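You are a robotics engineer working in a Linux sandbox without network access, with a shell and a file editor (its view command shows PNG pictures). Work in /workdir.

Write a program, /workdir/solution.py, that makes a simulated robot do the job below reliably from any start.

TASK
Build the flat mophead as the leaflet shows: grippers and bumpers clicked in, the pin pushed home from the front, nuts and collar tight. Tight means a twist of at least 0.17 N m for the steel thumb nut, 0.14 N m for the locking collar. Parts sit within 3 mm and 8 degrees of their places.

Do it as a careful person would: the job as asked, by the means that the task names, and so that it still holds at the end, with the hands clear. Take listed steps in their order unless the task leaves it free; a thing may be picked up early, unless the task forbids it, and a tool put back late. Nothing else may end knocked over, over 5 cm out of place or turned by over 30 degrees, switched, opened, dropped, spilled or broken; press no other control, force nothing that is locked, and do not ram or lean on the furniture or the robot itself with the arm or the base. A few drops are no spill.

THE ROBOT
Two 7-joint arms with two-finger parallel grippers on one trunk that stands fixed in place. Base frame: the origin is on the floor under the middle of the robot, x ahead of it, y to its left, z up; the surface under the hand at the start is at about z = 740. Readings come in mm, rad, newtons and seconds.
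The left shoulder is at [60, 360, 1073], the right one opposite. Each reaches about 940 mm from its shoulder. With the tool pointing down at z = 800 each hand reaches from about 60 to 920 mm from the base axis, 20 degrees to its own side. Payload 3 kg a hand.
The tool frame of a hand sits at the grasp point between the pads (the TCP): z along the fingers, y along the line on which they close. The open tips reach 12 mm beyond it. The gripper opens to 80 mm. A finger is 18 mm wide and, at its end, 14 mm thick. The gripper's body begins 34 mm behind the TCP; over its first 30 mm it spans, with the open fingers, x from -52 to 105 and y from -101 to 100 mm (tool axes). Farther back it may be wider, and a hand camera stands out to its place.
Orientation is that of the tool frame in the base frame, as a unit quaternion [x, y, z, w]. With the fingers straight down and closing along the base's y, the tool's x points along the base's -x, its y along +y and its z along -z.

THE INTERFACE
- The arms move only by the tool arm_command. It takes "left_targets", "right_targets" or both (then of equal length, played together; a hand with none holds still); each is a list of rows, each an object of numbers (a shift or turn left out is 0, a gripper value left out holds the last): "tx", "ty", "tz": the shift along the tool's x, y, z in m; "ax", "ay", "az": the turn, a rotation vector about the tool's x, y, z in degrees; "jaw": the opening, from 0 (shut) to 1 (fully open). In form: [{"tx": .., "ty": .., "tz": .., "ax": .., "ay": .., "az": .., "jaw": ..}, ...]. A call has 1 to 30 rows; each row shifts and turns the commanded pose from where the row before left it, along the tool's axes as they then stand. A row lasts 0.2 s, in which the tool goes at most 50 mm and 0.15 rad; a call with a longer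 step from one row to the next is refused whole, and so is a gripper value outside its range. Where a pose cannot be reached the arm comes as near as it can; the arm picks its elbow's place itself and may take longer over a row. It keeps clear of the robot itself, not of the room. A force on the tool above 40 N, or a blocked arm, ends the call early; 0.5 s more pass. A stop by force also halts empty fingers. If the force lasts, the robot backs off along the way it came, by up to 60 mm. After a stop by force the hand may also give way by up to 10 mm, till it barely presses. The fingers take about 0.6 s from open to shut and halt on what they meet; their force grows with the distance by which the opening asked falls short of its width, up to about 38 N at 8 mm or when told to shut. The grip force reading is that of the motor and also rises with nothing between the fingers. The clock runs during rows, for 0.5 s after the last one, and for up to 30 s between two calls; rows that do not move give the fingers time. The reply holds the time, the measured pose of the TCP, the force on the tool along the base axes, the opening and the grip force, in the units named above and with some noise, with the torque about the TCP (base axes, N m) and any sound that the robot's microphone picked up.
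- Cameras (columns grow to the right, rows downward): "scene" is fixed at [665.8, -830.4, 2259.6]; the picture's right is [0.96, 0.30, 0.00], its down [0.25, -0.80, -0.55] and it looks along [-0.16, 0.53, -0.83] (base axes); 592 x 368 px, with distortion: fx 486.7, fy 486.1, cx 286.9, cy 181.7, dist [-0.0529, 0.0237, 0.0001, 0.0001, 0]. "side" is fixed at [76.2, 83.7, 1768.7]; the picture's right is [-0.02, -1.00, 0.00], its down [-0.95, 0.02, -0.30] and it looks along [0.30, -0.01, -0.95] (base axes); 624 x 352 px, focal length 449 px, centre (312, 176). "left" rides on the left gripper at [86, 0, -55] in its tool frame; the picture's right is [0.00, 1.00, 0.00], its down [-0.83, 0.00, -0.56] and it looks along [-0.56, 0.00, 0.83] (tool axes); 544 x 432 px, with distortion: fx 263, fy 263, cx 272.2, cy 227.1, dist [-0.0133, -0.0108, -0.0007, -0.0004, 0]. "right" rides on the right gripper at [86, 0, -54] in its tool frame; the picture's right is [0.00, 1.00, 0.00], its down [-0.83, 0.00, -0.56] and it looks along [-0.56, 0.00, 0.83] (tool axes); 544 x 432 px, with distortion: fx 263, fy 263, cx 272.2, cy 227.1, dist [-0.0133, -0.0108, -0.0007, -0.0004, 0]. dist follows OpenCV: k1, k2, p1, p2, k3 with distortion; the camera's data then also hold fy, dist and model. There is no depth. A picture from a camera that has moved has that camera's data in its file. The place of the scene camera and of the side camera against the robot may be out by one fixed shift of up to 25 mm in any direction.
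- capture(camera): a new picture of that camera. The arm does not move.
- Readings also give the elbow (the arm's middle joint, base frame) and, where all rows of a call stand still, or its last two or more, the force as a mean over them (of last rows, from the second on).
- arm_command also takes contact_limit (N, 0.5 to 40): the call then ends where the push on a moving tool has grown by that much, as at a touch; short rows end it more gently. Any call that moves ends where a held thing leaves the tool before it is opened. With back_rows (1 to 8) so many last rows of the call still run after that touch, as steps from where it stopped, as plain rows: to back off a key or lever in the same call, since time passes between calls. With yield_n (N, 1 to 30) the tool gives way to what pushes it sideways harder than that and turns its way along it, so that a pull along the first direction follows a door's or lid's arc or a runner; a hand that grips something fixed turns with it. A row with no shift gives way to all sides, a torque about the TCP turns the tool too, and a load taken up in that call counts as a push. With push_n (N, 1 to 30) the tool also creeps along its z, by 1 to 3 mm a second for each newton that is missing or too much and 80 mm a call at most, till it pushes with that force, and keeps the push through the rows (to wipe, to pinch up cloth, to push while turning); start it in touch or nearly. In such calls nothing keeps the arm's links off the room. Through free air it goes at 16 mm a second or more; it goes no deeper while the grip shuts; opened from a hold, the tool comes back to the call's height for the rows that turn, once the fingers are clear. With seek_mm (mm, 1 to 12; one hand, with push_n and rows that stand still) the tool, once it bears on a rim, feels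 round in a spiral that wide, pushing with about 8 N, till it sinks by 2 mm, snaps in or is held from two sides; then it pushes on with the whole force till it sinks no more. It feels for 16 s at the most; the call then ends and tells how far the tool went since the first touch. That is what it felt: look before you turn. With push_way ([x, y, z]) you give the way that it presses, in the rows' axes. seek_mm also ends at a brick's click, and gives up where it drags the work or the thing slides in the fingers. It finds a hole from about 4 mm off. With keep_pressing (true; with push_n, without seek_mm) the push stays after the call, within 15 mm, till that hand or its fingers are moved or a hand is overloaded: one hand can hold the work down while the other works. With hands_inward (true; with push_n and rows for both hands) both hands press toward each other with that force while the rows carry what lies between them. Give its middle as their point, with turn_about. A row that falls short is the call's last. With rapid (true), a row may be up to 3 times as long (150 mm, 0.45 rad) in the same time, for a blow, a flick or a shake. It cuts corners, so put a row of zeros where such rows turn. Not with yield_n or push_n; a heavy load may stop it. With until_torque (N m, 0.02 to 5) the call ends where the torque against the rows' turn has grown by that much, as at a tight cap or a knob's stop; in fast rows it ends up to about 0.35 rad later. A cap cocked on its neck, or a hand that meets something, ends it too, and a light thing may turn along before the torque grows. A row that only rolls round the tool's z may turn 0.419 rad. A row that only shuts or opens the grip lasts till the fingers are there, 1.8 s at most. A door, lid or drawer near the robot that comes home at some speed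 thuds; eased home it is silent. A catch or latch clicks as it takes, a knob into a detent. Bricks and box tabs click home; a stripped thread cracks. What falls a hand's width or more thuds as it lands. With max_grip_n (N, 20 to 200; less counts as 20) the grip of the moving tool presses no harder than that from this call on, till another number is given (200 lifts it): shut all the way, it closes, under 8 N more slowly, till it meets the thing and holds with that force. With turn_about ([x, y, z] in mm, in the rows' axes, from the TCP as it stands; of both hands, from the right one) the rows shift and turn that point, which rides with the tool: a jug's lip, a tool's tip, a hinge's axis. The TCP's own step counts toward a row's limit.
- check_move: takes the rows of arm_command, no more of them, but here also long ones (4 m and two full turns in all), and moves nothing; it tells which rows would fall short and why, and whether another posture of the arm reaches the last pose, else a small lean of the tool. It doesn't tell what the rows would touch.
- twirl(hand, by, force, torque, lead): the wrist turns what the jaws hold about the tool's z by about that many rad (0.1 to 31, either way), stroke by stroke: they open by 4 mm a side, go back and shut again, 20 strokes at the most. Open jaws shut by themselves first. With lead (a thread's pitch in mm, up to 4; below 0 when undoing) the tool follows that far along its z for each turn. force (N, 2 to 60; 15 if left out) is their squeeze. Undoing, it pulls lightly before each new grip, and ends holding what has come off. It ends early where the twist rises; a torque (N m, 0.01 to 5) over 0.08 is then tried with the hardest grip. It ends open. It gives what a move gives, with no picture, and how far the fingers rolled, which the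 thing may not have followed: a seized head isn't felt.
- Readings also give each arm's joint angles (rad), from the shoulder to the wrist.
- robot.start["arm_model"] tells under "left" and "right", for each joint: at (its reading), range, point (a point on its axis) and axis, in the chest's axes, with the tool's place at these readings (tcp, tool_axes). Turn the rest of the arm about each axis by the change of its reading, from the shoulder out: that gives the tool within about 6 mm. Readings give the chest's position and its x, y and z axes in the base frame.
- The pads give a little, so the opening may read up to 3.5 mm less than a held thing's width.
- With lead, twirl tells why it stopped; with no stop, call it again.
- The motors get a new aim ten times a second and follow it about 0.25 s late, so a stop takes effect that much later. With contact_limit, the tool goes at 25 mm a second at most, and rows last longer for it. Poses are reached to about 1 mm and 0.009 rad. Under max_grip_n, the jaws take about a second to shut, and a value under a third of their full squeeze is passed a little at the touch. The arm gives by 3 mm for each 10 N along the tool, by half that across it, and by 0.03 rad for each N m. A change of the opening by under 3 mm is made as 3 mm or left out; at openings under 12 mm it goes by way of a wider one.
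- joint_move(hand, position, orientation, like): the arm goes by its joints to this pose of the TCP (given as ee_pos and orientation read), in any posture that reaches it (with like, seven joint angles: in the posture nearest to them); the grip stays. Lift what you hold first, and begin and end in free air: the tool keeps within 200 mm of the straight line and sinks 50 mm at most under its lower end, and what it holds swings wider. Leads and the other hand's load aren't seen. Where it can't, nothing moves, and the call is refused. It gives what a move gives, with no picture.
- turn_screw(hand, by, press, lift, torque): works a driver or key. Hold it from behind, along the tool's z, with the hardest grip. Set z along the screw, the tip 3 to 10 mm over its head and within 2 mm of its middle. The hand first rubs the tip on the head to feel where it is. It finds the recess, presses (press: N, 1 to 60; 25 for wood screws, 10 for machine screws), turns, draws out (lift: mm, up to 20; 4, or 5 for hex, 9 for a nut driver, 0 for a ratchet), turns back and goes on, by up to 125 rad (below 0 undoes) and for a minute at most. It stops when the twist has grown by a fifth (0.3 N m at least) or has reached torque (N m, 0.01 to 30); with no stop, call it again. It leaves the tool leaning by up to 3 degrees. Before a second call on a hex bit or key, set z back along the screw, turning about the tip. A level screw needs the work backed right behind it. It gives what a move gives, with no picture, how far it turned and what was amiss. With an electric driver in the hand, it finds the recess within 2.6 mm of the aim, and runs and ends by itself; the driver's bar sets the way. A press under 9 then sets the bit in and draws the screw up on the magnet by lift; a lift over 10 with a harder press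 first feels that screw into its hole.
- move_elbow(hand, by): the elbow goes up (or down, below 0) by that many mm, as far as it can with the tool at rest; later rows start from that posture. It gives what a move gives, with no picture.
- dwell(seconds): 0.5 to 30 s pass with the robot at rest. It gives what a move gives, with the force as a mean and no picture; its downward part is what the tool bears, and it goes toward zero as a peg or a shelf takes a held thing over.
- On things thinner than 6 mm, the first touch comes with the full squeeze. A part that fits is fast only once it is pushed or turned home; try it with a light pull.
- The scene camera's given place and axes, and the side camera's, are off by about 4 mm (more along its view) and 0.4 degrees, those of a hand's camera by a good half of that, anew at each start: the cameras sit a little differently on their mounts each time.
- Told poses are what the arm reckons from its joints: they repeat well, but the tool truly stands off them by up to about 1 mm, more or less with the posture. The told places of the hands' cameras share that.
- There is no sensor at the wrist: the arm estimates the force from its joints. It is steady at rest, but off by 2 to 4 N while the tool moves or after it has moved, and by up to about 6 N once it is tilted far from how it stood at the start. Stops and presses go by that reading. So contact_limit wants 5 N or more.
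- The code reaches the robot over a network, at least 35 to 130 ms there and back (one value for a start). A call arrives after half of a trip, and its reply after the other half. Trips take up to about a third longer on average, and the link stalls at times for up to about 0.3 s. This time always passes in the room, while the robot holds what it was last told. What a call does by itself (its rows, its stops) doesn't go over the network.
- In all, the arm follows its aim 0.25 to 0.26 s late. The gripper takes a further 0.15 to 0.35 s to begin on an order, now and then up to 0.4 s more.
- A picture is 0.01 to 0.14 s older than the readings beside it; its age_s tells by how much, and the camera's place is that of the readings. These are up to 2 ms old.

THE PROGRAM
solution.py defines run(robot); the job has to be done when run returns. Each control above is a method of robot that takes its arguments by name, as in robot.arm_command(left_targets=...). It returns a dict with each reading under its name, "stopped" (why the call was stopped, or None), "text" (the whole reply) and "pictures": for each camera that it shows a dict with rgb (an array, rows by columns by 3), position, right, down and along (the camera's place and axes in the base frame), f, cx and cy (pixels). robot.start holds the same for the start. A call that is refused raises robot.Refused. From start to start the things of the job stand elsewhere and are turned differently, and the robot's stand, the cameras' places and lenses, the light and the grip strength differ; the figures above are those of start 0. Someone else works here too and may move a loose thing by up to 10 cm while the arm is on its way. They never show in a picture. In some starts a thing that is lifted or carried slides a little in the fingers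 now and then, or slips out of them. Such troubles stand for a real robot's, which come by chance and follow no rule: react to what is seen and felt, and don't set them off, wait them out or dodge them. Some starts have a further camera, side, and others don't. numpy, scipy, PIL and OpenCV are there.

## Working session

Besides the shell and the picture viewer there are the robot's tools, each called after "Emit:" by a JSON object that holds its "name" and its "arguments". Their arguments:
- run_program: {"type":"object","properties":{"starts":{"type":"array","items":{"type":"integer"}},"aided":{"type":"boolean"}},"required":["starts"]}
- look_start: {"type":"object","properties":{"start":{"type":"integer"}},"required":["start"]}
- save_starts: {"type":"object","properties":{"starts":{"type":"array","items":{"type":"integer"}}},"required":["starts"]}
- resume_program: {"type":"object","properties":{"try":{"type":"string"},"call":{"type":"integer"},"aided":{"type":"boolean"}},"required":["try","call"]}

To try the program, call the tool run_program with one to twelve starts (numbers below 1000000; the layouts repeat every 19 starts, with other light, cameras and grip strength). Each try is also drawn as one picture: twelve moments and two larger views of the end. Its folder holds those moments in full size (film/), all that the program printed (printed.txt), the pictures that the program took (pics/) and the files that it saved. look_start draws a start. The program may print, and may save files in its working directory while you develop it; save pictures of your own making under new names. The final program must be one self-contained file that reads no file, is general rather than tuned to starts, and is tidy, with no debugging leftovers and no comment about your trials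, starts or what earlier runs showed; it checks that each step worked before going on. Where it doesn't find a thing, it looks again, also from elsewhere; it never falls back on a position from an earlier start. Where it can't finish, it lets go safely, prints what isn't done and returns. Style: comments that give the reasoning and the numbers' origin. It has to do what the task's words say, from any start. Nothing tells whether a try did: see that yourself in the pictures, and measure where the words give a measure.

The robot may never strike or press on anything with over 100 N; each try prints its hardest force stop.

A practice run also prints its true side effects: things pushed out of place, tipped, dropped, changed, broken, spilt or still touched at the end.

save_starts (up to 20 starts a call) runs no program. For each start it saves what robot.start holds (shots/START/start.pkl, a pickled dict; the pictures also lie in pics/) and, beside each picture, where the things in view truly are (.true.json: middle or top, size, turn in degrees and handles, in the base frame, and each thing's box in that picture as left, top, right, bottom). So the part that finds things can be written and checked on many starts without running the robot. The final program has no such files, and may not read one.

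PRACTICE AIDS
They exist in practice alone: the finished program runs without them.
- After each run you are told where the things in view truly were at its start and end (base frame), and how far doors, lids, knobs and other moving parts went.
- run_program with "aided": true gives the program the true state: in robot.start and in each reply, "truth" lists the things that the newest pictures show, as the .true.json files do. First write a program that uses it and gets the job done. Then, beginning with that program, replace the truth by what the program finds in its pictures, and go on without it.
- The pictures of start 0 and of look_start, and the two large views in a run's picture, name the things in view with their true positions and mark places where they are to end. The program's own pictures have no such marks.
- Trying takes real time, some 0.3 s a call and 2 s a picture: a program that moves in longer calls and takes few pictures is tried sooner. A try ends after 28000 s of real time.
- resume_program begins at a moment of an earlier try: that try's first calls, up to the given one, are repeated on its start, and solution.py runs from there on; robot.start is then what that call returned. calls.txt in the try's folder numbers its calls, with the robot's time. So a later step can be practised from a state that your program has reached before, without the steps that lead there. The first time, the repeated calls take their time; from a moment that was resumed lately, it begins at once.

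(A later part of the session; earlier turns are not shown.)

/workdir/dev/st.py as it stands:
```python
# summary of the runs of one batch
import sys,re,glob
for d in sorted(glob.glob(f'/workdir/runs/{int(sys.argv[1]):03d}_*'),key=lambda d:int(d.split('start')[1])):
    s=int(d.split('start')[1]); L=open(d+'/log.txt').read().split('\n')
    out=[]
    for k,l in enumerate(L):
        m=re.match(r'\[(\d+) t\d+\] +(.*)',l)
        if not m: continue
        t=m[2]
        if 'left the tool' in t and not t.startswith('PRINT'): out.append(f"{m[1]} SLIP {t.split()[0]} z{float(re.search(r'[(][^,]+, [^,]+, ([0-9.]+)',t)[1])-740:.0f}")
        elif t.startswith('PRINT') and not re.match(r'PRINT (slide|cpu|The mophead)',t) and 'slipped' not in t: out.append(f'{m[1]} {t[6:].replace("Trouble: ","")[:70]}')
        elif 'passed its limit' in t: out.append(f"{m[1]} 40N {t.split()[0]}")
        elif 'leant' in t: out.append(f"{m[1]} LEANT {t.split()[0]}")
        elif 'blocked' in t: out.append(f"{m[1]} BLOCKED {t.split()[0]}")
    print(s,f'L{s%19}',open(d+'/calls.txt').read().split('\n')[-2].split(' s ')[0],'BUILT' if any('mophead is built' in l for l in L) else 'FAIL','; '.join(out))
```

Emit:
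{"name": "run_program", "arguments": {"starts": [138,139,140,141,142,143,144,145,146,148,149,150]}}

```text
start 138: the program ran to its end; ended at 1109 s after 491 calls; force stops 0; side effects: none; picture: runs/042_start138/film.png
truly, at the start (base frame, mm): bare mop frame middle [613.0, 61.0, 766.0], turned -92.0 degrees; saddle clamp middle [468.0, 412.0, 748.0], turned 139.0 degrees; saddle clamp middle [481.0, -280.0, 748.0], turned -17.0 degrees; swivel fork middle [732.0, 227.0, 762.0], turned -8.0 degrees; pole socket middle [733.0, -129.0, 788.0], turned -104.0 degrees; pivot pin middle [511.0, 119.0, 751.0], turned -91.0 degrees; cloth gripper middle [461.0, 290.0, 747.0], turned -166.0 degrees; cloth gripper middle [447.0, 228.0, 747.0], turned 109.0 degrees; cloth gripper middle [675.0, 404.0, 747.0], turned -99.0 degrees; cloth gripper middle [516.0, 206.0, 747.0], turned 125.0 degrees; end bumper middle [708.0, 312.0, 748.0], turned -79.0 degrees; steel thumb nut middle [545.0, -191.0, 747.0], turned -27.0 degrees; end bumper middle [732.0, -234.0, 748.0], turned -62.0 degrees; steel thumb nut middle [487.0, -160.0, 747.0], turned 120.0 degrees; locking collar middle [729.0, 28.0, 751.0], turned 80.0 degrees; pin rest middle [511.0, 119.0, 747.0], turned -91.0 degrees
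truly, at the end (base frame, mm): bare mop frame middle [613.0, 57.0, 766.0], turned -91.0 degrees; saddle clamp middle [614.0, 108.0, 766.0], turned 89.0 degrees; saddle clamp middle [612.0, 6.0, 766.0], turned -91.0 degrees; swivel fork middle [613.0, 56.0, 772.0], turned -91.0 degrees; pole socket middle [613.0, 56.0, 816.0], turned -91.0 degrees; pivot pin middle [606.0, 57.0, 784.0], turned -90.0 degrees; cloth gripper middle [635.0, -68.0, 758.0], turned -149.0 degrees; cloth gripper middle [587.0, -67.0, 758.0], turned 123.0 degrees; cloth gripper middle [591.0, 181.0, 758.0], turned -101.0 degrees; cloth gripper middle [639.0, 180.0, 758.0], turned 139.0 degrees; end bumper middle [616.0, 233.0, 758.0], turned -91.0 degrees; steel thumb nut middle [614.0, 121.0, 781.0], turned -2.0 degrees; end bumper middle [610.0, -119.0, 758.0], turned -91.0 degrees; steel thumb nut middle [612.0, -7.0, 781.0], turned 131.0 degrees; locking collar middle [613.0, 56.0, 857.0], turned -26.0 degrees; socket stand middle [620.0, -230.0, 751.0], turned -90.0 degrees
[133] slide bumper [-0.06 -0.17 -0.21] [ 0.15 -1.3   0.25]
[491] The mophead is built.
[491] cpu 42 pics 98

start 139: the program ran to its end; ended at 1088 s after 496 calls; force stops 0; side effects: none; picture: runs/042_start139/film.png
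truly, at the start (base frame, mm): bare mop frame middle [665.0, 126.0, 766.0], turned -81.0 degrees; saddle clamp middle [804.0, 206.0, 748.0], turned 10.0 degrees; saddle clamp middle [576.0, -192.0, 748.0], turned 36.0 degrees; swivel fork middle [531.0, 262.0, 762.0], turned 126.0 degrees; pole socket middle [693.0, -330.0, 788.0], turned -44.0 degrees; pivot pin middle [505.0, 60.0, 747.0], turned -117.0 degrees; cloth gripper middle [544.0, 473.0, 747.0], turned 74.0 degrees; cloth gripper middle [497.0, 387.0, 747.0], turned 54.0 degrees; cloth gripper middle [605.0, 435.0, 747.0], turned 110.0 degrees; cloth gripper middle [651.0, 370.0, 747.0], turned 105.0 degrees; end bumper middle [753.0, 404.0, 748.0], turned -100.0 degrees; steel thumb nut middle [527.0, -74.0, 747.0], turned 88.0 degrees; end bumper middle [784.0, -163.0, 748.0], turned 148.0 degrees; steel thumb nut middle [646.0, -260.0, 747.0], turned -142.0 degrees; locking collar middle [808.0, 90.0, 751.0], turned 113.0 degrees; pin rest middle [542.0, 110.0, 747.0], turned -90.0 degrees
truly, at the end (base frame, mm): bare mop frame middle [666.0, 126.0, 766.0], turned -81.0 degrees; saddle clamp middle [674.0, 74.0, 766.0], turned -81.0 degrees; saddle clamp middle [657.0, 176.0, 766.0], turned 99.0 degrees; swivel fork middle [666.0, 126.0, 772.0], turned 99.0 degrees; pole socket middle [666.0, 125.0, 816.0], turned -81.0 degrees; pivot pin middle [659.0, 124.0, 783.0], turned -81.0 degrees; cloth gripper middle [622.0, 244.0, 758.0], turned 67.0 degrees; cloth gripper middle [709.0, 7.0, 758.0], turned 68.0 degrees; cloth gripper middle [662.0, -1.0, 758.0], turned 104.0 degrees; cloth gripper middle [670.0, 252.0, 758.0], turned 114.0 degrees; end bumper middle [638.0, 299.0, 758.0], turned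 -81.0 degrees; steel thumb nut middle [676.0, 62.0, 781.0], turned 97.0 degrees; end bumper middle [694.0, -48.0, 758.0], turned 99.0 degrees; steel thumb nut middle [656.0, 189.0, 781.0], turned -43.0 degrees; locking collar middle [666.0, 125.0, 857.0], turned 47.0 degrees; pin rest middle [542.0, 110.0, 747.0], turned -90.0 degrees
[226] slide clamp [0.75 0.02 3.78] [0.27 0.74 0.4 ]
[496] The mophead is built.
[496] cpu 42 pics 98

start 140: the program ran to its end; ended at 1183 s after 547 calls; force stops 0; side effects: none; picture: runs/042_start140/film.png
truly, at the start (base frame, mm): bare mop frame middle [645.0, 38.0, 766.0], turned -88.0 degrees; saddle clamp middle [740.0, 368.0, 748.0], turned -129.0 degrees; saddle clamp middle [785.0, -39.0, 748.0], turned 58.0 degrees; swivel fork middle [751.0, 112.0, 762.0], turned -93.0 degrees; pole socket middle [524.0, -431.0, 788.0], turned -64.0 degrees; pivot pin middle [533.0, -103.0, 747.0], turned -117.0 degrees; cloth gripper middle [548.0, 337.0, 747.0], turned 65.0 degrees; cloth gripper middle [496.0, 179.0, 747.0], turned 54.0 degrees; cloth gripper middle [505.0, 249.0, 747.0], turned 8.0 degrees; cloth gripper middle [675.0, 315.0, 747.0], turned 107.0 degrees; end bumper middle [765.0, 205.0, 748.0], turned -109.0 degrees; steel thumb nut middle [579.0, -200.0, 747.0], turned -43.0 degrees; end bumper middle [827.0, -245.0, 748.0], turned 31.0 degrees; steel thumb nut middle [645.0, -215.0, 747.0], turned 129.0 degrees; locking collar middle [735.0, -190.0, 751.0], turned -78.0 degrees; socket stand middle [670.0, -280.0, 751.0], turned -90.0 degrees
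truly, at the end (base frame, mm): bare mop frame middle [648.0, 34.0, 766.0], turned -87.0 degrees; saddle clamp middle [651.0, -18.0, 766.0], turned -87.0 degrees; saddle clamp middle [646.0, 85.0, 766.0], turned 93.0 degrees; swivel fork middle [648.0, 33.0, 772.0], turned -87.0 degrees; pole socket middle [648.0, 34.0, 816.0], turned -87.0 degrees; pivot pin middle [641.0, 33.0, 784.0], turned -89.0 degrees; cloth gripper middle [618.0, 156.0, 758.0], turned 67.0 degrees; cloth gripper middle [679.0, -89.0, 758.0], turned 85.0 degrees; cloth gripper middle [665.0, 159.0, 758.0], turned 20.0 degrees; cloth gripper middle [631.0, -92.0, 758.0], turned 110.0 degrees; end bumper middle [639.0, 209.0, 758.0], turned -87.0 degrees; steel thumb nut middle [651.0, -30.0, 781.0], turned -27.0 degrees; end bumper middle [657.0, -142.0, 758.0], turned -87.0 degrees; steel thumb nut middle [645.0, 97.0, 781.0], turned 115.0 degrees; locking collar middle [648.0, 34.0, 857.0], turned -89.0 degrees; socket stand middle [670.0, -280.0, 751.0], turned -90.0 degrees
[174] slide bumper [0.67 0.29 7.68] [-0.68 -3.62 -1.01]
[176] slide bumper [-0.97 -0.25  1.8 ] [0.49 3.17 0.52]
[242] Trouble in fitting clamp 2: the clamp has shifted far in the fingers.
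[305] slide nut [ 0.34  0.06 -0.06] [ 0.07 -4.93 -0.02]
[445] slide pin [-3.76  0.4   2.23] [-0.21  2.3  -1.07]
[460] slide pin [ 2.18  0.04 -2.26] [ 0.53  3.1  -0.53]
[547] The mophead is built.
[547] cpu 59 pics 114

start 141: the program ran to its end; ended at 1145 s after 537 calls; force stops 0; side effects: none; picture: runs/042_start141/film.png
truly, at the start (base frame, mm): bare mop frame middle [615.0, 56.0, 766.0], turned -85.0 degrees; saddle clamp middle [488.0, 155.0, 748.0], turned -80.0 degrees; saddle clamp middle [755.0, 115.0, 748.0], turned -167.0 degrees; swivel fork middle [766.0, 222.0, 762.0], turned 116.0 degrees; pole socket middle [599.0, -389.0, 788.0], turned -129.0 degrees; pivot pin middle [499.0, 1.0, 747.0], turned 129.0 degrees; cloth gripper middle [535.0, 380.0, 747.0], turned 81.0 degrees; cloth gripper middle [473.0, 353.0, 747.0], turned 80.0 degrees; cloth gripper middle [739.0, 408.0, 747.0], turned -18.0 degrees; cloth gripper middle [568.0, 284.0, 747.0], turned 64.0 degrees; end bumper middle [758.0, 351.0, 748.0], turned -79.0 degrees; steel thumb nut middle [462.0, -204.0, 747.0], turned 55.0 degrees; end bumper middle [712.0, -253.0, 748.0], turned -104.0 degrees; steel thumb nut middle [542.0, -241.0, 747.0], turned -119.0 degrees; locking collar middle [747.0, 5.0, 751.0], turned 76.0 degrees; socket stand middle [620.0, -230.0, 751.0], turned -90.0 degrees
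truly, at the end (base frame, mm): bare mop frame middle [617.0, 51.0, 766.0], turned -84.0 degrees; saddle clamp middle [622.0, 0.0, 766.0], turned -84.0 degrees; saddle clamp middle [611.0, 102.0, 766.0], turned 96.0 degrees; swivel fork middle [617.0, 51.0, 772.0], turned 96.0 degrees; pole socket middle [617.0, 51.0, 816.0], turned -84.0 degrees; pivot pin middle [610.0, 50.0, 784.0], turned -84.0 degrees; cloth gripper middle [653.0, -70.0, 758.0], turned 72.0 degrees; cloth gripper middle [606.0, -75.0, 758.0], turned 86.0 degrees; cloth gripper middle [628.0, 177.0, 758.0], turned -9.0 degrees; cloth gripper middle [580.0, 172.0, 758.0], turned 85.0 degrees; end bumper middle [599.0, 226.0, 758.0], turned -84.0 degrees; steel thumb nut middle [610.0, 114.0, 781.0], turned 73.0 degrees; end bumper middle [635.0, -124.0, 758.0], turned -84.0 degrees; steel thumb nut middle [623.0, -13.0, 781.0], turned -101.0 degrees; locking collar middle [617.0, 51.0, 857.0], turned 36.0 degrees; socket stand middle [620.0, -230.0, 751.0], turned -90.0 degrees
[203] Trouble in fitting clamp 1: the clamp has shifted far in the fingers.
[246] slide clamp [0.03 0.02 4.13] [ 0.28 -1.3   0.05]
[537] The mophead is built.
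[537] cpu 53 pics 110

start 142: the program ran to its end; ended at 1101 s after 505 calls; force stops 0; side effects: none; picture: runs/042_start142/film.png
truly, at the start (base frame, mm): bare mop frame middle [552.0, 10.0, 766.0], turned -90.0 degrees; saddle clamp middle [411.0, 160.0, 748.0], turned -124.0 degrees; saddle clamp middle [419.0, -56.0, 748.0], turned 9.0 degrees; swivel fork middle [570.0, 420.0, 762.0], turned -28.0 degrees; pole socket middle [449.0, -137.0, 788.0], turned -21.0 degrees; pivot pin middle [426.0, 37.0, 748.0], turned -23.0 degrees; cloth gripper middle [433.0, 345.0, 747.0], turned 63.0 degrees; cloth gripper middle [446.0, 270.0, 747.0], turned 88.0 degrees; cloth gripper middle [498.0, 347.0, 747.0], turned 92.0 degrees; cloth gripper middle [577.0, 257.0, 747.0], turned -10.0 degrees; end bumper middle [663.0, 204.0, 748.0], turned -126.0 degrees; steel thumb nut middle [500.0, -265.0, 747.0], turned 76.0 degrees; end bumper middle [680.0, -290.0, 748.0], turned -68.0 degrees; steel thumb nut middle [453.0, -310.0, 747.0], turned 114.0 degrees; locking collar middle [669.0, -99.0, 751.0], turned -134.0 degrees; socket stand middle [570.0, -280.0, 751.0], turned -90.0 degrees
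truly, at the end (base frame, mm): bare mop frame middle [551.0, 10.0, 766.0], turned -90.0 degrees; saddle clamp middle [551.0, 61.0, 766.0], turned 90.0 degrees; saddle clamp middle [551.0, -42.0, 766.0], turned -91.0 degrees; swivel fork middle [551.0, 11.0, 772.0], turned 90.0 degrees; pole socket middle [551.0, 11.0, 816.0], turned -91.0 degrees; pivot pin middle [544.0, 11.0, 784.0], turned -90.0 degrees; cloth gripper middle [526.0, -113.0, 758.0], turned -28.0 degrees; cloth gripper middle [574.0, -114.0, 758.0], turned 104.0 degrees; cloth gripper middle [527.0, 135.0, 758.0], turned 60.0 degrees; cloth gripper middle [575.0, 134.0, 758.0], turned 4.0 degrees; end bumper middle [552.0, 186.0, 758.0], turned -90.0 degrees; steel thumb nut middle [550.0, -54.0, 781.0], turned 121.0 degrees; end bumper middle [550.0, -166.0, 758.0], turned 90.0 degrees; steel thumb nut middle [551.0, 74.0, 781.0], turned 143.0 degrees; locking collar middle [551.0, 11.0, 857.0], turned 179.0 degrees; socket stand middle [570.0, -280.0, 751.0], turned -90.0 degrees
[459] slide collar [-0.18 -0.04  2.1 ] [ 0.1  -0.75 -0.01]
[505] The mophead is built.
[505] cpu 41 pics 102

start 143: the program ran to its end; ended at 1034 s after 507 calls; force stops 0; side effects: none; picture: runs/042_start143/film.png
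truly, at the start (base frame, mm): bare mop frame middle [585.0, 36.0, 766.0], turned -90.0 degrees; saddle clamp middle [456.0, 208.0, 748.0], turned -14.0 degrees; saddle clamp middle [448.0, -125.0, 748.0], turned -107.0 degrees; swivel fork middle [459.0, 294.0, 762.0], turned -70.0 degrees; pole socket middle [708.0, 46.0, 788.0], turned 76.0 degrees; pivot pin middle [478.0, 1.0, 748.0], turned -167.0 degrees; cloth gripper middle [593.0, 389.0, 747.0], turned 94.0 degrees; cloth gripper middle [528.0, 275.0, 747.0], turned 96.0 degrees; cloth gripper middle [668.0, 213.0, 747.0], turned 73.0 degrees; cloth gripper middle [622.0, 289.0, 747.0], turned 91.0 degrees; end bumper middle [782.0, 256.0, 748.0], turned -68.0 degrees; steel thumb nut middle [456.0, -257.0, 747.0], turned 144.0 degrees; end bumper middle [739.0, -207.0, 748.0], turned -90.0 degrees; steel thumb nut middle [540.0, -242.0, 747.0], turned 33.0 degrees; locking collar middle [696.0, -83.0, 751.0], turned -51.0 degrees; pin rest middle [488.0, 39.0, 747.0], turned -72.0 degrees
truly, at the end (base frame, mm): bare mop frame middle [583.0, 40.0, 766.0], turned -90.0 degrees; saddle clamp middle [583.0, 91.0, 766.0], turned 90.0 degrees; saddle clamp middle [583.0, -11.0, 766.0], turned -90.0 degrees; swivel fork middle [583.0, 40.0, 772.0], turned -90.0 degrees; pole socket middle [582.0, 41.0, 816.0], turned 90.0 degrees; pivot pin middle [478.0, 1.0, 748.0], turned -167.0 degrees; cloth gripper middle [607.0, 164.0, 758.0], turned 94.0 degrees; cloth gripper middle [559.0, 164.0, 758.0], turned 111.0 degrees; cloth gripper middle [559.0, -84.0, 758.0], turned 40.0 degrees; cloth gripper middle [607.0, -84.0, 758.0], turned 105.0 degrees; end bumper middle [583.0, 216.0, 758.0], turned -90.0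 degrees; steel thumb nut middle [583.0, 104.0, 781.0], turned 156.0 degrees; end bumper middle [583.0, -136.0, 758.0], turned -91.0 degrees; steel thumb nut middle [583.0, -24.0, 781.0], turned 45.0 degrees; locking collar middle [696.0, -83.0, 751.0], turned -51.0 degrees; socket stand middle [620.0, -280.0, 751.0], turned -90.0 degrees
[161] Trouble in fitting bumper 2: the bumper is not where it was.
[418] Trouble in fitting the pin: the part was not found, or no hand can get at it.
[439] Trouble in fitting the pin: the part was not found, or no hand can get at it.
[457] Trouble in fitting the pin: the part was not found, or no hand can get at it.
[473] Trouble in fitting the pin: the part was not found, or no hand can get at it.
[491] Trouble in fitting the pin: the part was not found, or no hand can get at it.
[507] Trouble in fitting the pin: the part was not found, or no hand can get at it.
[507] Not done: fitting the pin, fitting the collar.
[507] cpu 87 pics 129

start 144: the program ran to its end; ended at 1107 s after 521 calls; force stops 0; side effects: none; picture: runs/042_start144/film.png
truly, at the start (base frame, mm): bare mop frame middle [500.0, 8.0, 766.0], turned -86.0 degrees; saddle clamp middle [613.0, 186.0, 748.0], turned 28.0 degrees; saddle clamp middle [604.0, 83.0, 748.0], turned -60.0 degrees; swivel fork middle [551.0, 407.0, 762.0], turned 141.0 degrees; pole socket middle [658.0, -37.0, 788.0], turned -1.0 degrees; pivot pin middle [388.0, -49.0, 747.0], turned 113.0 degrees; cloth gripper middle [377.0, 309.0, 747.0], turned 91.0 degrees; cloth gripper middle [393.0, 174.0, 747.0], turned 121.0 degrees; cloth gripper middle [456.0, 340.0, 747.0], turned 116.0 degrees; cloth gripper middle [454.0, 268.0, 747.0], turned 112.0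 degrees; end bumper middle [600.0, 313.0, 748.0], turned -91.0 degrees; steel thumb nut middle [400.0, -121.0, 747.0], turned 97.0 degrees; end bumper middle [625.0, -303.0, 748.0], turned -105.0 degrees; steel thumb nut middle [416.0, -343.0, 747.0], turned 142.0 degrees; locking collar middle [654.0, -103.0, 751.0], turned 97.0 degrees; pin rest middle [392.0, 10.0, 747.0], turned -90.0 degrees
truly, at the end (base frame, mm): bare mop frame middle [492.0, 3.0, 766.0], turned -85.0 degrees; saddle clamp middle [497.0, -49.0, 766.0], turned -85.0 degrees; saddle clamp middle [487.0, 55.0, 766.0], turned 95.0 degrees; swivel fork middle [493.0, 3.0, 772.0], turned 95.0 degrees; pole socket middle [493.0, 2.0, 816.0], turned -85.0 degrees; pivot pin middle [485.0, 2.0, 784.0], turned -85.0 degrees; cloth gripper middle [479.0, -123.0, 758.0], turned 21.0 degrees; cloth gripper middle [527.0, -119.0, 758.0], turned 63.0 degrees; cloth gripper middle [457.0, 124.0, 758.0], turned 90.0 degrees; cloth gripper middle [505.0, 128.0, 758.0], turned 131.0 degrees; end bumper middle [477.0, 178.0, 758.0], turned -85.0 degrees; steel thumb nut middle [498.0, -61.0, 781.0], turned 100.0 degrees; end bumper middle [508.0, -173.0, 758.0], turned -85.0 degrees; steel thumb nut middle [487.0, 66.0, 781.0], turned -175.0 degrees; locking collar middle [493.0, 2.0, 857.0], turned 16.0 degrees; socket stand middle [520.0, -280.0, 751.0], turned -90.0 degrees
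[81] slide gripper [-0.71  0.07  1.53] [-0.06 -0.06 -0.01]
[224] slide clamp [-0.26  0.09  4.  ] [-0.01  1.29 -0.22]
[298] Trouble in fitting thumb nut 2: the thumb nut has slipped from the fingers.
[449] slide pin [-1.92  0.11  2.28] [-0.55  0.16  0.32]
[521] The mophead is built.
[521] cpu 59 pics 109

start 145: the program ran to its end; ended at 1088 s after 498 calls; force stops 1, the hardest at 40 N; side effects: none; picture: runs/042_start145/film.png
truly, at the start (base frame, mm): bare mop frame middle [522.0, -10.0, 766.0], turned -91.0 degrees; saddle clamp middle [465.0, 411.0, 748.0], turned -77.0 degrees; saddle clamp middle [354.0, 135.0, 748.0], turned 90.0 degrees; swivel fork middle [414.0, 125.0, 762.0], turned -112.0 degrees; pole socket middle [334.0, -74.0, 788.0], turned -136.0 degrees; pivot pin middle [403.0, -10.0, 751.0], turned -88.0 degrees; cloth gripper middle [370.0, 208.0, 747.0], turned 110.0 degrees; cloth gripper middle [394.0, 276.0, 747.0], turned 51.0 degrees; cloth gripper middle [625.0, 251.0, 747.0], turned 82.0 degrees; cloth gripper middle [517.0, 325.0, 747.0], turned 96.0 degrees; end bumper middle [680.0, 326.0, 748.0], turned 3.0 degrees; steel thumb nut middle [336.0, -171.0, 747.0], turned 88.0 degrees; end bumper middle [697.0, -272.0, 748.0], turned -97.0 degrees; steel thumb nut middle [461.0, -345.0, 747.0], turned 22.0 degrees; locking collar middle [626.0, -66.0, 751.0], turned 104.0 degrees; socket stand middle [520.0, -280.0, 751.0], turned -90.0 degrees
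truly, at the end (base frame, mm): bare mop frame middle [515.0, -16.0, 766.0], turned -91.0 degrees; saddle clamp middle [515.0, -67.0, 766.0], turned -91.0 degrees; saddle clamp middle [516.0, 36.0, 766.0], turned 88.0 degrees; swivel fork middle [515.0, -16.0, 772.0], turned -91.0 degrees; pole socket middle [516.0, -16.0, 816.0], turned -91.0 degrees; pivot pin middle [508.0, -17.0, 784.0], turned -91.0 degrees; cloth gripper middle [538.0, -140.0, 758.0], turned 145.0 degrees; cloth gripper middle [490.0, -140.0, 758.0], turned -24.0 degrees; cloth gripper middle [493.0, 108.0, 758.0], turned 126.0 degrees; cloth gripper middle [541.0, 108.0, 758.0], turned 98.0 degrees; end bumper middle [517.0, 160.0, 758.0], turned 89.0 degrees; steel thumb nut middle [516.0, 48.0, 781.0], turned -156.0 degrees; end bumper middle [513.0, -192.0, 758.0], turned -91.0 degrees; steel thumb nut middle [514.0, -80.0, 781.0], turned 46.0 degrees; locking collar middle [516.0, -16.0, 857.0], turned -1.0 degrees; socket stand middle [520.0, -280.0, 751.0], turned -90.0 degrees
[498] The mophead is built.
[498] cpu 46 pics 99

start 146: the program ran to its end; ended at 1358 s after 691 calls; force stops 0; side effects: none; picture: runs/042_start146/film.png
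truly, at the start (base frame, mm): bare mop frame middle [599.0, -12.0, 766.0], turned -94.0 degrees; saddle clamp middle [479.0, 151.0, 748.0], turned 82.0 degrees; saddle clamp middle [652.0, -389.0, 748.0], turned -151.0 degrees; swivel fork middle [714.0, 72.0, 762.0], turned 112.0 degrees; pole socket middle [475.0, -314.0, 788.0], turned 11.0 degrees; pivot pin middle [506.0, -44.0, 747.0], turned -6.0 degrees; cloth gripper middle [546.0, 386.0, 747.0], turned 81.0 degrees; cloth gripper middle [578.0, 217.0, 747.0], turned 70.0 degrees; cloth gripper middle [473.0, 321.0, 747.0], turned 123.0 degrees; cloth gripper middle [602.0, 343.0, 747.0], turned 98.0 degrees; end bumper middle [699.0, 289.0, 748.0], turned -125.0 degrees; steel thumb nut middle [503.0, -142.0, 747.0], turned -110.0 degrees; end bumper middle [797.0, -262.0, 748.0], turned -74.0 degrees; steel thumb nut middle [545.0, -342.0, 747.0], turned 113.0 degrees; locking collar middle [702.0, -100.0, 751.0], turned 52.0 degrees; socket stand middle [620.0, -280.0, 751.0], turned -90.0 degrees
truly, at the end (base frame, mm): bare mop frame middle [604.0, -14.0, 766.0], turned -93.0 degrees; saddle clamp middle [607.0, 37.0, 766.0], turned 87.0 degrees; saddle clamp middle [602.0, -65.0, 766.0], turned -93.0 degrees; swivel fork middle [605.0, -14.0, 772.0], turned 87.0 degrees; pole socket middle [605.0, -14.0, 816.0], turned 87.0 degrees; pivot pin middle [597.0, -14.0, 784.0], turned -93.0 degrees; cloth gripper middle [573.0, -137.0, 758.0], turned 77.0 degrees; cloth gripper middle [635.0, 108.0, 758.0], turned 81.0 degrees; cloth gripper middle [621.0, -139.0, 758.0], turned 129.0 degrees; cloth gripper middle [587.0, 111.0, 758.0], turned 96.0 degrees; end bumper middle [614.0, 161.0, 758.0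], turned -93.0 degrees; steel thumb nut middle [600.0, -78.0, 781.0], turned -103.0 degrees; end bumper middle [594.0, -190.0, 758.0], turned -93.0 degrees; steel thumb nut middle [608.0, 50.0, 781.0], turned 61.0 degrees; locking collar middle [605.0, -14.0, 857.0], turned 124.0 degrees; socket stand middle [620.0, -280.0, 751.0], turned -90.0 degrees
[156] Trouble in fitting bumper 2: the bumper has shifted far in the fingers.
[417] Trouble in fitting the socket: the socket has slipped from the fingers.
[451] Trouble in fitting the socket: the socket has slipped from the fingers.
[474] Trouble in fitting the socket: the part was not found, or no hand can get at it.
[691] The mophead is built.
[691] cpu 98 pics 152

start 148: the program ran to its end; ended at 1130 s after 497 calls; force stops 2, the hardest at 40 N; side effects: none; picture: runs/042_start148/film.png
truly, at the start (base frame, mm): bare mop frame middle [649.0, 88.0, 766.0], turned -95.0 degrees; saddle clamp middle [727.0, 422.0, 748.0], turned -155.0 degrees; saddle clamp middle [579.0, -151.0, 748.0], turned -9.0 degrees; swivel fork middle [516.0, -24.0, 762.0], turned -60.0 degrees; pole socket middle [811.0, -143.0, 788.0], turned -15.0 degrees; pivot pin middle [511.0, 131.0, 751.0], turned -124.0 degrees; cloth gripper middle [705.0, 326.0, 747.0], turned -88.0 degrees; cloth gripper middle [520.0, 335.0, 747.0], turned 15.0 degrees; cloth gripper middle [615.0, 383.0, 747.0], turned 101.0 degrees; cloth gripper middle [749.0, 259.0, 747.0], turned 79.0 degrees; end bumper middle [803.0, 347.0, 748.0], turned -72.0 degrees; steel thumb nut middle [682.0, -144.0, 747.0], turned 55.0 degrees; end bumper middle [758.0, -266.0, 748.0], turned -96.0 degrees; steel thumb nut middle [553.0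, -282.0, 747.0], turned -2.0 degrees; locking collar middle [754.0, -55.0, 751.0], turned 55.0 degrees; socket stand middle [670.0, -230.0, 751.0], turned -90.0 degrees
truly, at the end (base frame, mm): bare mop frame middle [651.0, 87.0, 766.0], turned -96.0 degrees; saddle clamp middle [646.0, 35.0, 766.0], turned -96.0 degrees; saddle clamp middle [656.0, 138.0, 766.0], turned 84.0 degrees; swivel fork middle [651.0, 87.0, 772.0], turned -96.0 degrees; pole socket middle [652.0, 87.0, 816.0], turned 84.0 degrees; pivot pin middle [644.0, 88.0, 784.0], turned -96.0 degrees; cloth gripper middle [615.0, -34.0, 758.0], turned -94.0 degrees; cloth gripper middle [639.0, 213.0, 758.0], turned 8.0 degrees; cloth gripper middle [687.0, 208.0, 758.0], turned 95.0 degrees; cloth gripper middle [663.0, -39.0, 758.0], turned 62.0 degrees; end bumper middle [668.0, 262.0, 758.0], turned -96.0 degrees; steel thumb nut middle [657.0, 151.0, 781.0], turned 59.0 degrees; end bumper middle [634.0, -88.0, 758.0], turned -96.0 degrees; steel thumb nut middle [645.0, 23.0, 781.0], turned 4.0 degrees; locking collar middle [652.0, 87.0, 857.0], turned 63.0 degrees; pin rest middle [510.0, 131.0, 747.0], turned -124.0 degrees
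[199] slide clamp [ 0.17 -0.05  4.25] [-0.05 -3.81 -0.14]
[497] The mophead is built.
[497] cpu 45 pics 98

start 149: the program ran to its end; ended at 1111 s after 522 calls; force stops 1, the hardest at 40 N; side effects: none; picture: runs/042_start149/film.png
truly, at the start (base frame, mm): bare mop frame middle [624.0, 92.0, 766.0], turned -80.0 degrees; saddle clamp middle [793.0, 446.0, 748.0], turned 168.0 degrees; saddle clamp middle [480.0, -82.0, 748.0], turned 22.0 degrees; swivel fork middle [755.0, 150.0, 762.0], turned 76.0 degrees; pole socket middle [720.0, -343.0, 788.0], turned -102.0 degrees; pivot pin middle [477.0, 70.0, 748.0], turned -45.0 degrees; cloth gripper middle [477.0, 311.0, 747.0], turned 73.0 degrees; cloth gripper middle [466.0, 230.0, 747.0], turned 91.0 degrees; cloth gripper middle [530.0, 399.0, 747.0], turned 103.0 degrees; cloth gripper middle [607.0, 360.0, 747.0], turned 117.0 degrees; end bumper middle [697.0, 359.0, 748.0], turned -84.0 degrees; steel thumb nut middle [548.0, -224.0, 747.0], turned 75.0 degrees; end bumper middle [743.0, -223.0, 748.0], turned -47.0 degrees; steel thumb nut middle [568.0, -341.0, 747.0], turned 38.0 degrees; locking collar middle [758.0, -1.0, 751.0], turned 84.0 degrees; socket stand middle [620.0, -230.0, 751.0], turned -90.0 degrees
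truly, at the end (base frame, mm): bare mop frame middle [621.0, 95.0, 766.0], turned -81.0 degrees; saddle clamp middle [613.0, 145.0, 766.0], turned 98.0 degrees; saddle clamp middle [630.0, 44.0, 766.0], turned -81.0 degrees; swivel fork middle [622.0, 95.0, 772.0], turned 99.0 degrees; pole socket middle [622.0, 95.0, 816.0], turned -81.0 degrees; pivot pin middle [614.0, 93.0, 784.0], turned -81.0 degrees; cloth gripper middle [664.0, -24.0, 758.0], turned 88.0 degrees; cloth gripper middle [625.0, 221.0, 758.0], turned 116.0 degrees; cloth gripper middle [578.0, 213.0, 758.0], turned 112.0 degrees; cloth gripper middle [617.0, -32.0, 758.0], turned 20.0 degrees; end bumper middle [593.0, 268.0, 758.0], turned -81.0 degrees; steel thumb nut middle [611.0, 158.0, 781.0], turned 128.0 degrees; end bumper middle [649.0, -79.0, 758.0], turned -81.0 degrees; steel thumb nut middle [631.0, 31.0, 781.0], turned 77.0 degrees; locking collar middle [622.0, 95.0, 857.0], turned 153.0 degrees; socket stand middle [620.0, -230.0, 751.0], turned -90.0 degrees
[151] slide bumper [0.09 0.01 4.91] [-0.4  -0.09  0.21]
[225] slide clamp [-0.1  -0.04  2.11] [ 0.33 -1.72  0.02]
[227] slide clamp [-0.69  0.01  1.46] [ 0.05  4.26 -0.07]
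[522] The mophead is built.
[522] cpu 41 pics 100

start 150: the program ran to its end; ended at 1201 s after 564 calls; force stops 0; side effects: none; picture: runs/042_start150/film.png
truly, at the start (base frame, mm): bare mop frame middle [645.0, 10.0, 766.0], turned 91.0 degrees; saddle clamp middle [531.0, -124.0, 748.0], turned 86.0 degrees; saddle clamp middle [796.0, -1.0, 748.0], turned 72.0 degrees; swivel fork middle [816.0, 177.0, 762.0], turned 103.0 degrees; pole socket middle [501.0, -206.0, 788.0], turned 89.0 degrees; pivot pin middle [510.0, -9.0, 751.0], turned -98.0 degrees; cloth gripper middle [505.0, 218.0, 747.0], turned 55.0 degrees; cloth gripper middle [566.0, 331.0, 747.0], turned -117.0 degrees; cloth gripper middle [681.0, 334.0, 747.0], turned 4.0 degrees; cloth gripper middle [741.0, 236.0, 747.0], turned 61.0 degrees; end bumper middle [799.0, 303.0, 748.0], turned 113.0 degrees; steel thumb nut middle [593.0, -225.0, 747.0], turned 53.0 degrees; end bumper middle [781.0, -291.0, 748.0], turned -113.0 degrees; steel thumb nut middle [507.0, -306.0, 747.0], turned 95.0 degrees; locking collar middle [764.0, -79.0, 751.0], turned 72.0 degrees; pin rest middle [510.0, -9.0, 747.0], turned -98.0 degrees
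truly, at the end (base frame, mm): bare mop frame middle [650.0, 14.0, 766.0], turned 91.0 degrees; saddle clamp middle [650.0, 65.0, 766.0], turned 91.0 degrees; saddle clamp middle [651.0, -37.0, 766.0], turned -89.0 degrees; swivel fork middle [650.0, 14.0, 772.0], turned 91.0 degrees; pole socket middle [650.0, 14.0, 816.0], turned 91.0 degrees; pivot pin middle [642.0, 14.0, 784.0], turned -89.0 degrees; cloth gripper middle [672.0, 138.0, 758.0], turned 70.0 degrees; cloth gripper middle [624.0, 137.0, 758.0], turned -117.0 degrees; cloth gripper middle [675.0, -110.0, 758.0], turned 6.0 degrees; cloth gripper middle [627.0, -111.0, 758.0], turned 92.0 degrees; end bumper middle [647.0, 190.0, 758.0], turned 91.0 degrees; steel thumb nut middle [649.0, 78.0, 781.0], turned -8.0 degrees; end bumper middle [652.0, -162.0, 758.0], turned -89.0 degrees; steel thumb nut middle [650.0, -50.0, 781.0], turned 122.0 degrees; locking collar middle [650.0, 14.0, 857.0], turned 103.0 degrees; socket stand middle [670.0, -280.0, 751.0], turned -90.0 degrees
[26] Trouble in fitting cloth gripper 1: the cloth gripper is not where it was.
[564] The mophead is built.
[564] cpu 74 pics 113
```

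```bash
cd /workdir && python3 dev/st.py 42 2>&1 | tail -40; python3 dev/lg.py 42/143 400 445 . 220 | head -80
```

```text
138 L5 491 1109.3 BUILT 
139 L6 496 1087.5 BUILT 
140 L7 547 1182.9 BUILT 242 Trouble in fitting clamp 2: the clamp has shifted far in the fingers.
141 L8 537 1144.9 BUILT 203 Trouble in fitting clamp 1: the clamp has shifted far in the fingers.
142 L9 505 1101.3 BUILT 
143 L10 507 1033.5 FAIL 161 Trouble in fitting bumper 2: the bumper is not where it was.; 418 Trouble in fitting the pin: the part was not found, or no hand can get; 439 Trouble in fitting the pin: the part was not found, or no hand can get; 457 Trouble in fitting the pin: the part was not found, or no hand can get; 473 Trouble in fitting the pin: the part was not found, or no hand can get; 491 Trouble in fitting the pin: the part was not found, or no hand can get; 507 Trouble in fitting the pin: the part was not found, or no hand can get; 507 Not done: fitting the pin, fitting the collar.
144 L11 521 1107.4 BUILT 298 SLIP grip<take z42
145 L12 498 1087.8 BUILT 113 40N lower<mount
146 L13 683 1358.4 BUILT 156 Trouble in fitting bumper 2: the bumper has shifted far in the fingers; 417 SLIP try_routes<travel<mount z137; 451 SLIP set_down<grip<take z47; 474 Trouble in fitting the socket: the part was not found, or no hand can 
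148 L15 497 1129.8 BUILT 40 40N lower<mount; 86 40N lower<mount
149 L16 522 1111.3 BUILT 73 40N lower<mount
150 L17 564 1201.0 BUILT 26 Trouble in fitting cloth gripper 1: the cloth gripper is not where it 
400 FIT refit socket (706.4 46.3 740.3 -102.4 0.0) 0.96 n 113 d [-0.29 0.51 0.34 0 0 -0.58]
400 FIT refit socket (706.4 46.3 740.3 -102.4 0.0) 0.95 n 111 d [-0.28 0.52 0.32 0 0 -0.57]
400 FIT refit socket (706.4 46.2 740.3 -77.3 0.0) 0.76 n 114 d [ 0.04 0.58 0.31 0 0 -5.44]
400 FIT refit socket (706.4 46.2 740.2 -75.3 0.0) 0.76 n 113 d [ 0.07 0.55 0.2 0 0 -3.46]
400 FIT refit socket (706.4 46.3 740.3 -44.4 0.0) 0.69 n 119 d [ 0.29 0.52 0.32 0 0 -2.58]
400 FIT refit socket (706.4 46.2 740.2 -45.1 0.0) 0.67 n 117 d [ 0.31 0.48 0.23 0 0 -3.3 ]
400 FIT refit socket (708.6 45.0 740.1 -47.1 0.0) 0.19 n 117 d [-1.55 0.61 -0.19 0 0 -2.74]
400 FIT refit socket (704.2 46.5 739.9 -52.6 0.0) 0.19 n 115 d [ 2.23 -1.36 -0.45 0 0 -8.22]
400 FIT refit socket (706.5 46.4 740.5 -45.4 0.0) 0.67 n 118 d [-0.06 -3.9 0.15 0 0 -0.97]
400 FIT refit socket (706.5 46.3 740.3 -47.2 0.0) 0.67 n 119 d [-0.01 4.04 -0.04 0 0 -2.82]
400 FIT refit socket (706.5 46.3 740.3 -41.3 0.0) 0.69 n 121 d [-0.01 0.03 -0.05 0 0 -4.93]
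400 FIT refit socket (706.4 46.2 740.3 -47.9 0.0) 0.68 n 118 d [ 0.04 -0.05 0.01 0 0 4.53]
400 FIT refit socket (708.6 45.0 740.1 -47.1 0.0) 0.19 n 117 d [-1.55 0.61 -0.19 0 0 -2.74]
400 FIT refit socket (704.2 46.5 739.9 -52.6 0.0) 0.19 n 115 d [ 2.23 -1.36 -0.45 0 0 -8.22]
400 FIT refit socket (706.5 46.4 740.5 -45.4 0.0) 0.67 n 118 d [-0.06 -3.9 0.15 0 0 -0.97]
400 FIT refit socket (706.5 46.3 740.3 -47.2 0.0) 0.67 n 119 d [-0.01 4.04 -0.04 0 0 -2.82]
400 FIT refit socket (706.5 46.3 740.3 -41.3 0.0) 0.69 n 121 d [-0.01 0.03 -0.05 0 0 -4.93]
400 FIT refit socket (706.4 46.2 740.3 -47.9 0.0) 0.68 n 118 d [ 0.04 -0.05 0.01 0 0 4.53]
400 FIT refit socket (706.4 46.2 740.3 -14.2 0.0) 0.66 n 125 d [ 0.51 0.22 0.3 0 0 -2.35]
400 FIT refit socket (706.4 46.3 740.3 -14.3 0.0) 0.67 n 125 d [ 0.52 0.28 0.34 0 0 -2.51]
400 FIT refit socket (708.8 45.0 740.2 -25.8 0.0) 0.20 n 121 d [ -1.45 -0.62 -0.18 0 0 -11.44]
400 FIT refit socket (704.0 46.2 740.4 -13.7 0.0) 0.12 n 125 d [ 1.7 -0.68 0.08 0 0 0.65]
400 FIT refit socket (706.5 46.4 740.4 -16.6 0.0) 0.67 n 123 d [ 0.02 -3.89 0.06 0 0 -2.26]
400 FIT refit socket (706.5 46.2 740.3 -15.9 0.0) 0.67 n 125 d [ 0.02 3.99 -0.06 0 0 -1.58]
400 FIT refit socket (706.5 46.3 740.4 -8.5 0.0) 0.64 n 125 d [ 0.04 0.07 0.02 0 0 -2.15]
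400 FIT refit socket (706.5 46.3 740.3 -19.8 0.0) 0.65 n 131 d [ 0 0.07 -0.01 0 0 2.5 ]
400 FIT refit socket (708.8 45.0 740.2 -25.8 0.0) 0.20 n 121 d [ -1.45 -0.62 -0.18 0 0 -11.44]
400 FIT refit socket (704.0 46.2 740.4 -13.7 0.0) 0.12 n 125 d [ 1.7 -0.68 0.08 0 0 0.65]
400 FIT refit socket (706.5 46.4 740.4 -16.6 0.0) 0.67 n 123 d [ 0.02 -3.89 0.06 0 0 -2.26]
400 FIT refit socket (706.5 46.2 740.3 -15.9 0.0) 0.67 n 125 d [ 0.02 3.99 -0.06 0 0 -1.58]
400 FIT refit socket (706.5 46.3 740.4 -8.5 0.0) 0.64 n 125 d [ 0.04 0.07 0.02 0 0 -2.15]
400 FIT refit socket (706.5 46.3 740.3 -19.8 0.0) 0.65 n 131 d [ 0 0.07 -0.01 0 0 2.5 ]
400 FIT refit socket (706.4 46.2 740.2 20.3 0.0) 0.67 n 120 d [ 0.57 -0.02 0.24 0 0 2.13]
400 FIT refit socket (706.4 46.3 740.3 19.4 0.0) 0.69 n 119 d [ 0.59 0 0.31 0 0 1.18]
400 FIT refit socket (708.9 45.7 740.3 21.4 0.0) 0.19 n 119 d [-1.93 -1.37 0.02 0 0 2.09]
400 FIT refit socket (704.0 45.1 740.0 19.1 0.0) 0.13 n 117 d [ 1.33 -0.26 -0.34 0 0 -0.23]
400 FIT refit socket (706.5 46.4 740.3 19.5 0.0) 0.67 n 119 d [ 0.06 -3.92 0.03 0 0 0.13]
400 FIT refit socket (706.3 41.9 740.1 22.6 0.0) 0.33 n 119 d [-1.56 -0.03 -0.17 0 0 3.21]
400 FIT refit socket (706.4 46.2 740.3 25.8 0.0) 0.70 n 116 d [-0.03 -0.04 0.02 0 0 -1.52]
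400 FIT refit socket (706.4 46.3 740.4 18.4 0.0) 0.69 n 119 d [0 0.03 0.06 0 0 7.06]
400 FIT refit socket (708.9 45.7 740.3 21.4 0.0) 0.19 n 119 d [-1.93 -1.37 0.02 0 0 2.09]
400 FIT refit socket (704.0 45.1 740.0 19.1 0.0) 0.13 n 117 d [ 1.33 -0.26 -0.34 0 0 -0.23]
400 FIT refit socket (706.5 46.4 740.3 19.5 0.0) 0.67 n 119 d [ 0.06 -3.92 0.03 0 0 0.13]
400 FIT refit socket (706.3 41.9 740.1 22.6 0.0) 0.33 n 119 d [-1.56 -0.03 -0.17 0 0 3.21]
400 FIT refit socket (706.4 46.2 740.3 25.8 0.0) 0.70 n 116 d [-0.03 -0.04 0.02 0 0 -1.52]
400 FIT refit socket (706.4 46.3 740.4 18.4 0.0) 0.69 n 119 d [0 0.03 0.06 0 0 7.06]
400 FIT refit socket (706.5 46.3 740.3 56.1 0.0) 0.76 n 115 d [ 0.53 -0.29 0.34 0 0 7.92]
400 FIT refit socket (706.5 46.4 740.4 51.9 0.0) 0.75 n 113 d [ 0.61 -0.26 0.36 0 0 3.69]
401 take L 2 (706.3 46.4 842.2 -102.2 0.2) F[-1.7 -1.3 0.5] w43.1
402 take L 8 {cl: 8} (706.8 45.8 811.6 -102.6 0.3) F[-1. -1.4 0.7] w43.1
403 grip L 1 (706.6 46.6 811.3 -102.6 0.3) F[-1.9 -1.6 0.3] w31.6
404 FIT measure_grip socket (706.4 46.3 740.4 -104.0 0.0) 0.91 n 97 d [-0.03 0.23 0.42 0 0 -1.59]
404 FIT measure_grip socket (706.4 46.3 740.4 -104.0 0.0) 0.91 n 98 d [-0.02 0.23 0.41 0 0 -1.6 ]
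404 FIT sight_load held (706.5 46.3 811.3 -102.8 0.4) 0.92 n 150 d [-0.22 0.08 0.13 0.15 0.14 0.27]
404 FIT sight_load held (706.5 46.3 811.3 -102.8 0.4) 0.92 n 150 d [-0.19 0.07 0.13 0.14 0.12 0.25]
405 grip L 2 (706.6 46.6 837.3 -102.6 0.3) F[-2.1 -2.6 -1.6] w31.6
406 try_routes L J (584.3 39.5 911.0 -89.1 0.1) F[-2.5 0.6 0.8] w31.6
407 FIT sight_load held (584.0 39.4 911.0 -89.3 0.3) 0.86 n 150 d [ 0.2 -0.06 -0.09 -0.01 -0.27 0.19]
407 FIT sight_load held (584.0 39.4 910.9 -89.3 0.3) 0.87 n 150 d [ 0.13 -0.04 -0.01 0.02 -0.25 0.2 ]
407 FIT refit_frame frame (583.5 39.4 739.9 -90.5 0.0) 0.45 n 22 d [-0.08 -0.81 -0.09 0 0 0.12]
407 FIT seat_by_base fork (583.5 39.1 749.5 -90.5 0.3) 0.96 n 90 d [ 0.19 -0.84 -0.46 -0.35 0 0.17]
408 mount L 2 (583.1 39.7 876.1 -89.1 0.1) F[-2.5 0.3 0.7] w31.6
409 FIT sight_load held (582.8 40.8 876.8 -89.3 1.8) 0.86 n 151 d [ 1.15 -0.02 -0.32 0.09 -1.8 0.23]
409 FIT sight_load held (582.8 40.2 876.7 -89.3 0.9) 0.86 n 151 d [ 0.6 -0.08 -0.19 0 -0.94 0.2 ]
409 FIT refit_frame frame (584.3 39.7 740.0 -90.6 0.0) 0.50 n 14 d [-0.41 0 0 0 0 0.05]
409 FIT seat_by_base fork (583.8 39.5 749.5 -90.8 0.4) 0.90 n 67 d [-0.16 -0.49 -0.53 -0.42 0 -0.11]
410 lower L 3 (584.2 39.3 868.7 -89.5 0.6) F[-1.2 -0.8 2.1] w31.6
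411 lower L 23 {cl: 5} (584.2 39.4 866.3 -89.5 0.6) F[-1.5 -0.3 3.1] w31.6 STOP5 touch
412 lower L 8 {push_n: 8} (585.0 38.9 866.3 -89.5 0.7) F[-2.9 0.7 8.7] w31.6
413 lower L 1 (584.9 38.9 865.8 -89.5 0.6) F[-1.3 -0.8 1.9] w31.6
414 lower L 8 {push_n: 8 seek_mm: 4} (580.9 42.7 838.2 -90.2 0.8) F[ 3.3 -4.5 10.1] w31.6 went: [-4.2 3.4 -0.9]
415 let_go L 1 (581.0 43.0 838.3 -90.0 0.8) F[-1.7 0.1 2.9] w41.7
416 mount L 7 (579.1 44.9 883.2 -90.5 0.4) F[-0.4 -0.5 1.4] w41.7
417 mount L 2 (580.2 42.8 887.3 -90.0 0.7) F[ 0.8 -0.2 1.6] w41.7
418 FIT refit_frame frame (581.2 39.7 739.7 -90.6 0.1) 0.85 n 157 d [-0.3 -3.08 -0.3 -0.08 -0.01 0.1 ]
418 FIT inspect socket (580.7 40.4 768.4 -90.7 0.6) 0.75 n 100 d [-0.7 -0.58 -0.14 -0.58 -0.22 -0.15]
418 STEP fitting the pin
418 PLAN pin None
418 PRINT Trouble in fitting the pin: the part was not found or no hand can get at it.
418 STEP fitting the pinException ignored on flushing sys.stdout:
BrokenPipeError: [Errno 32] Broken pipe
```

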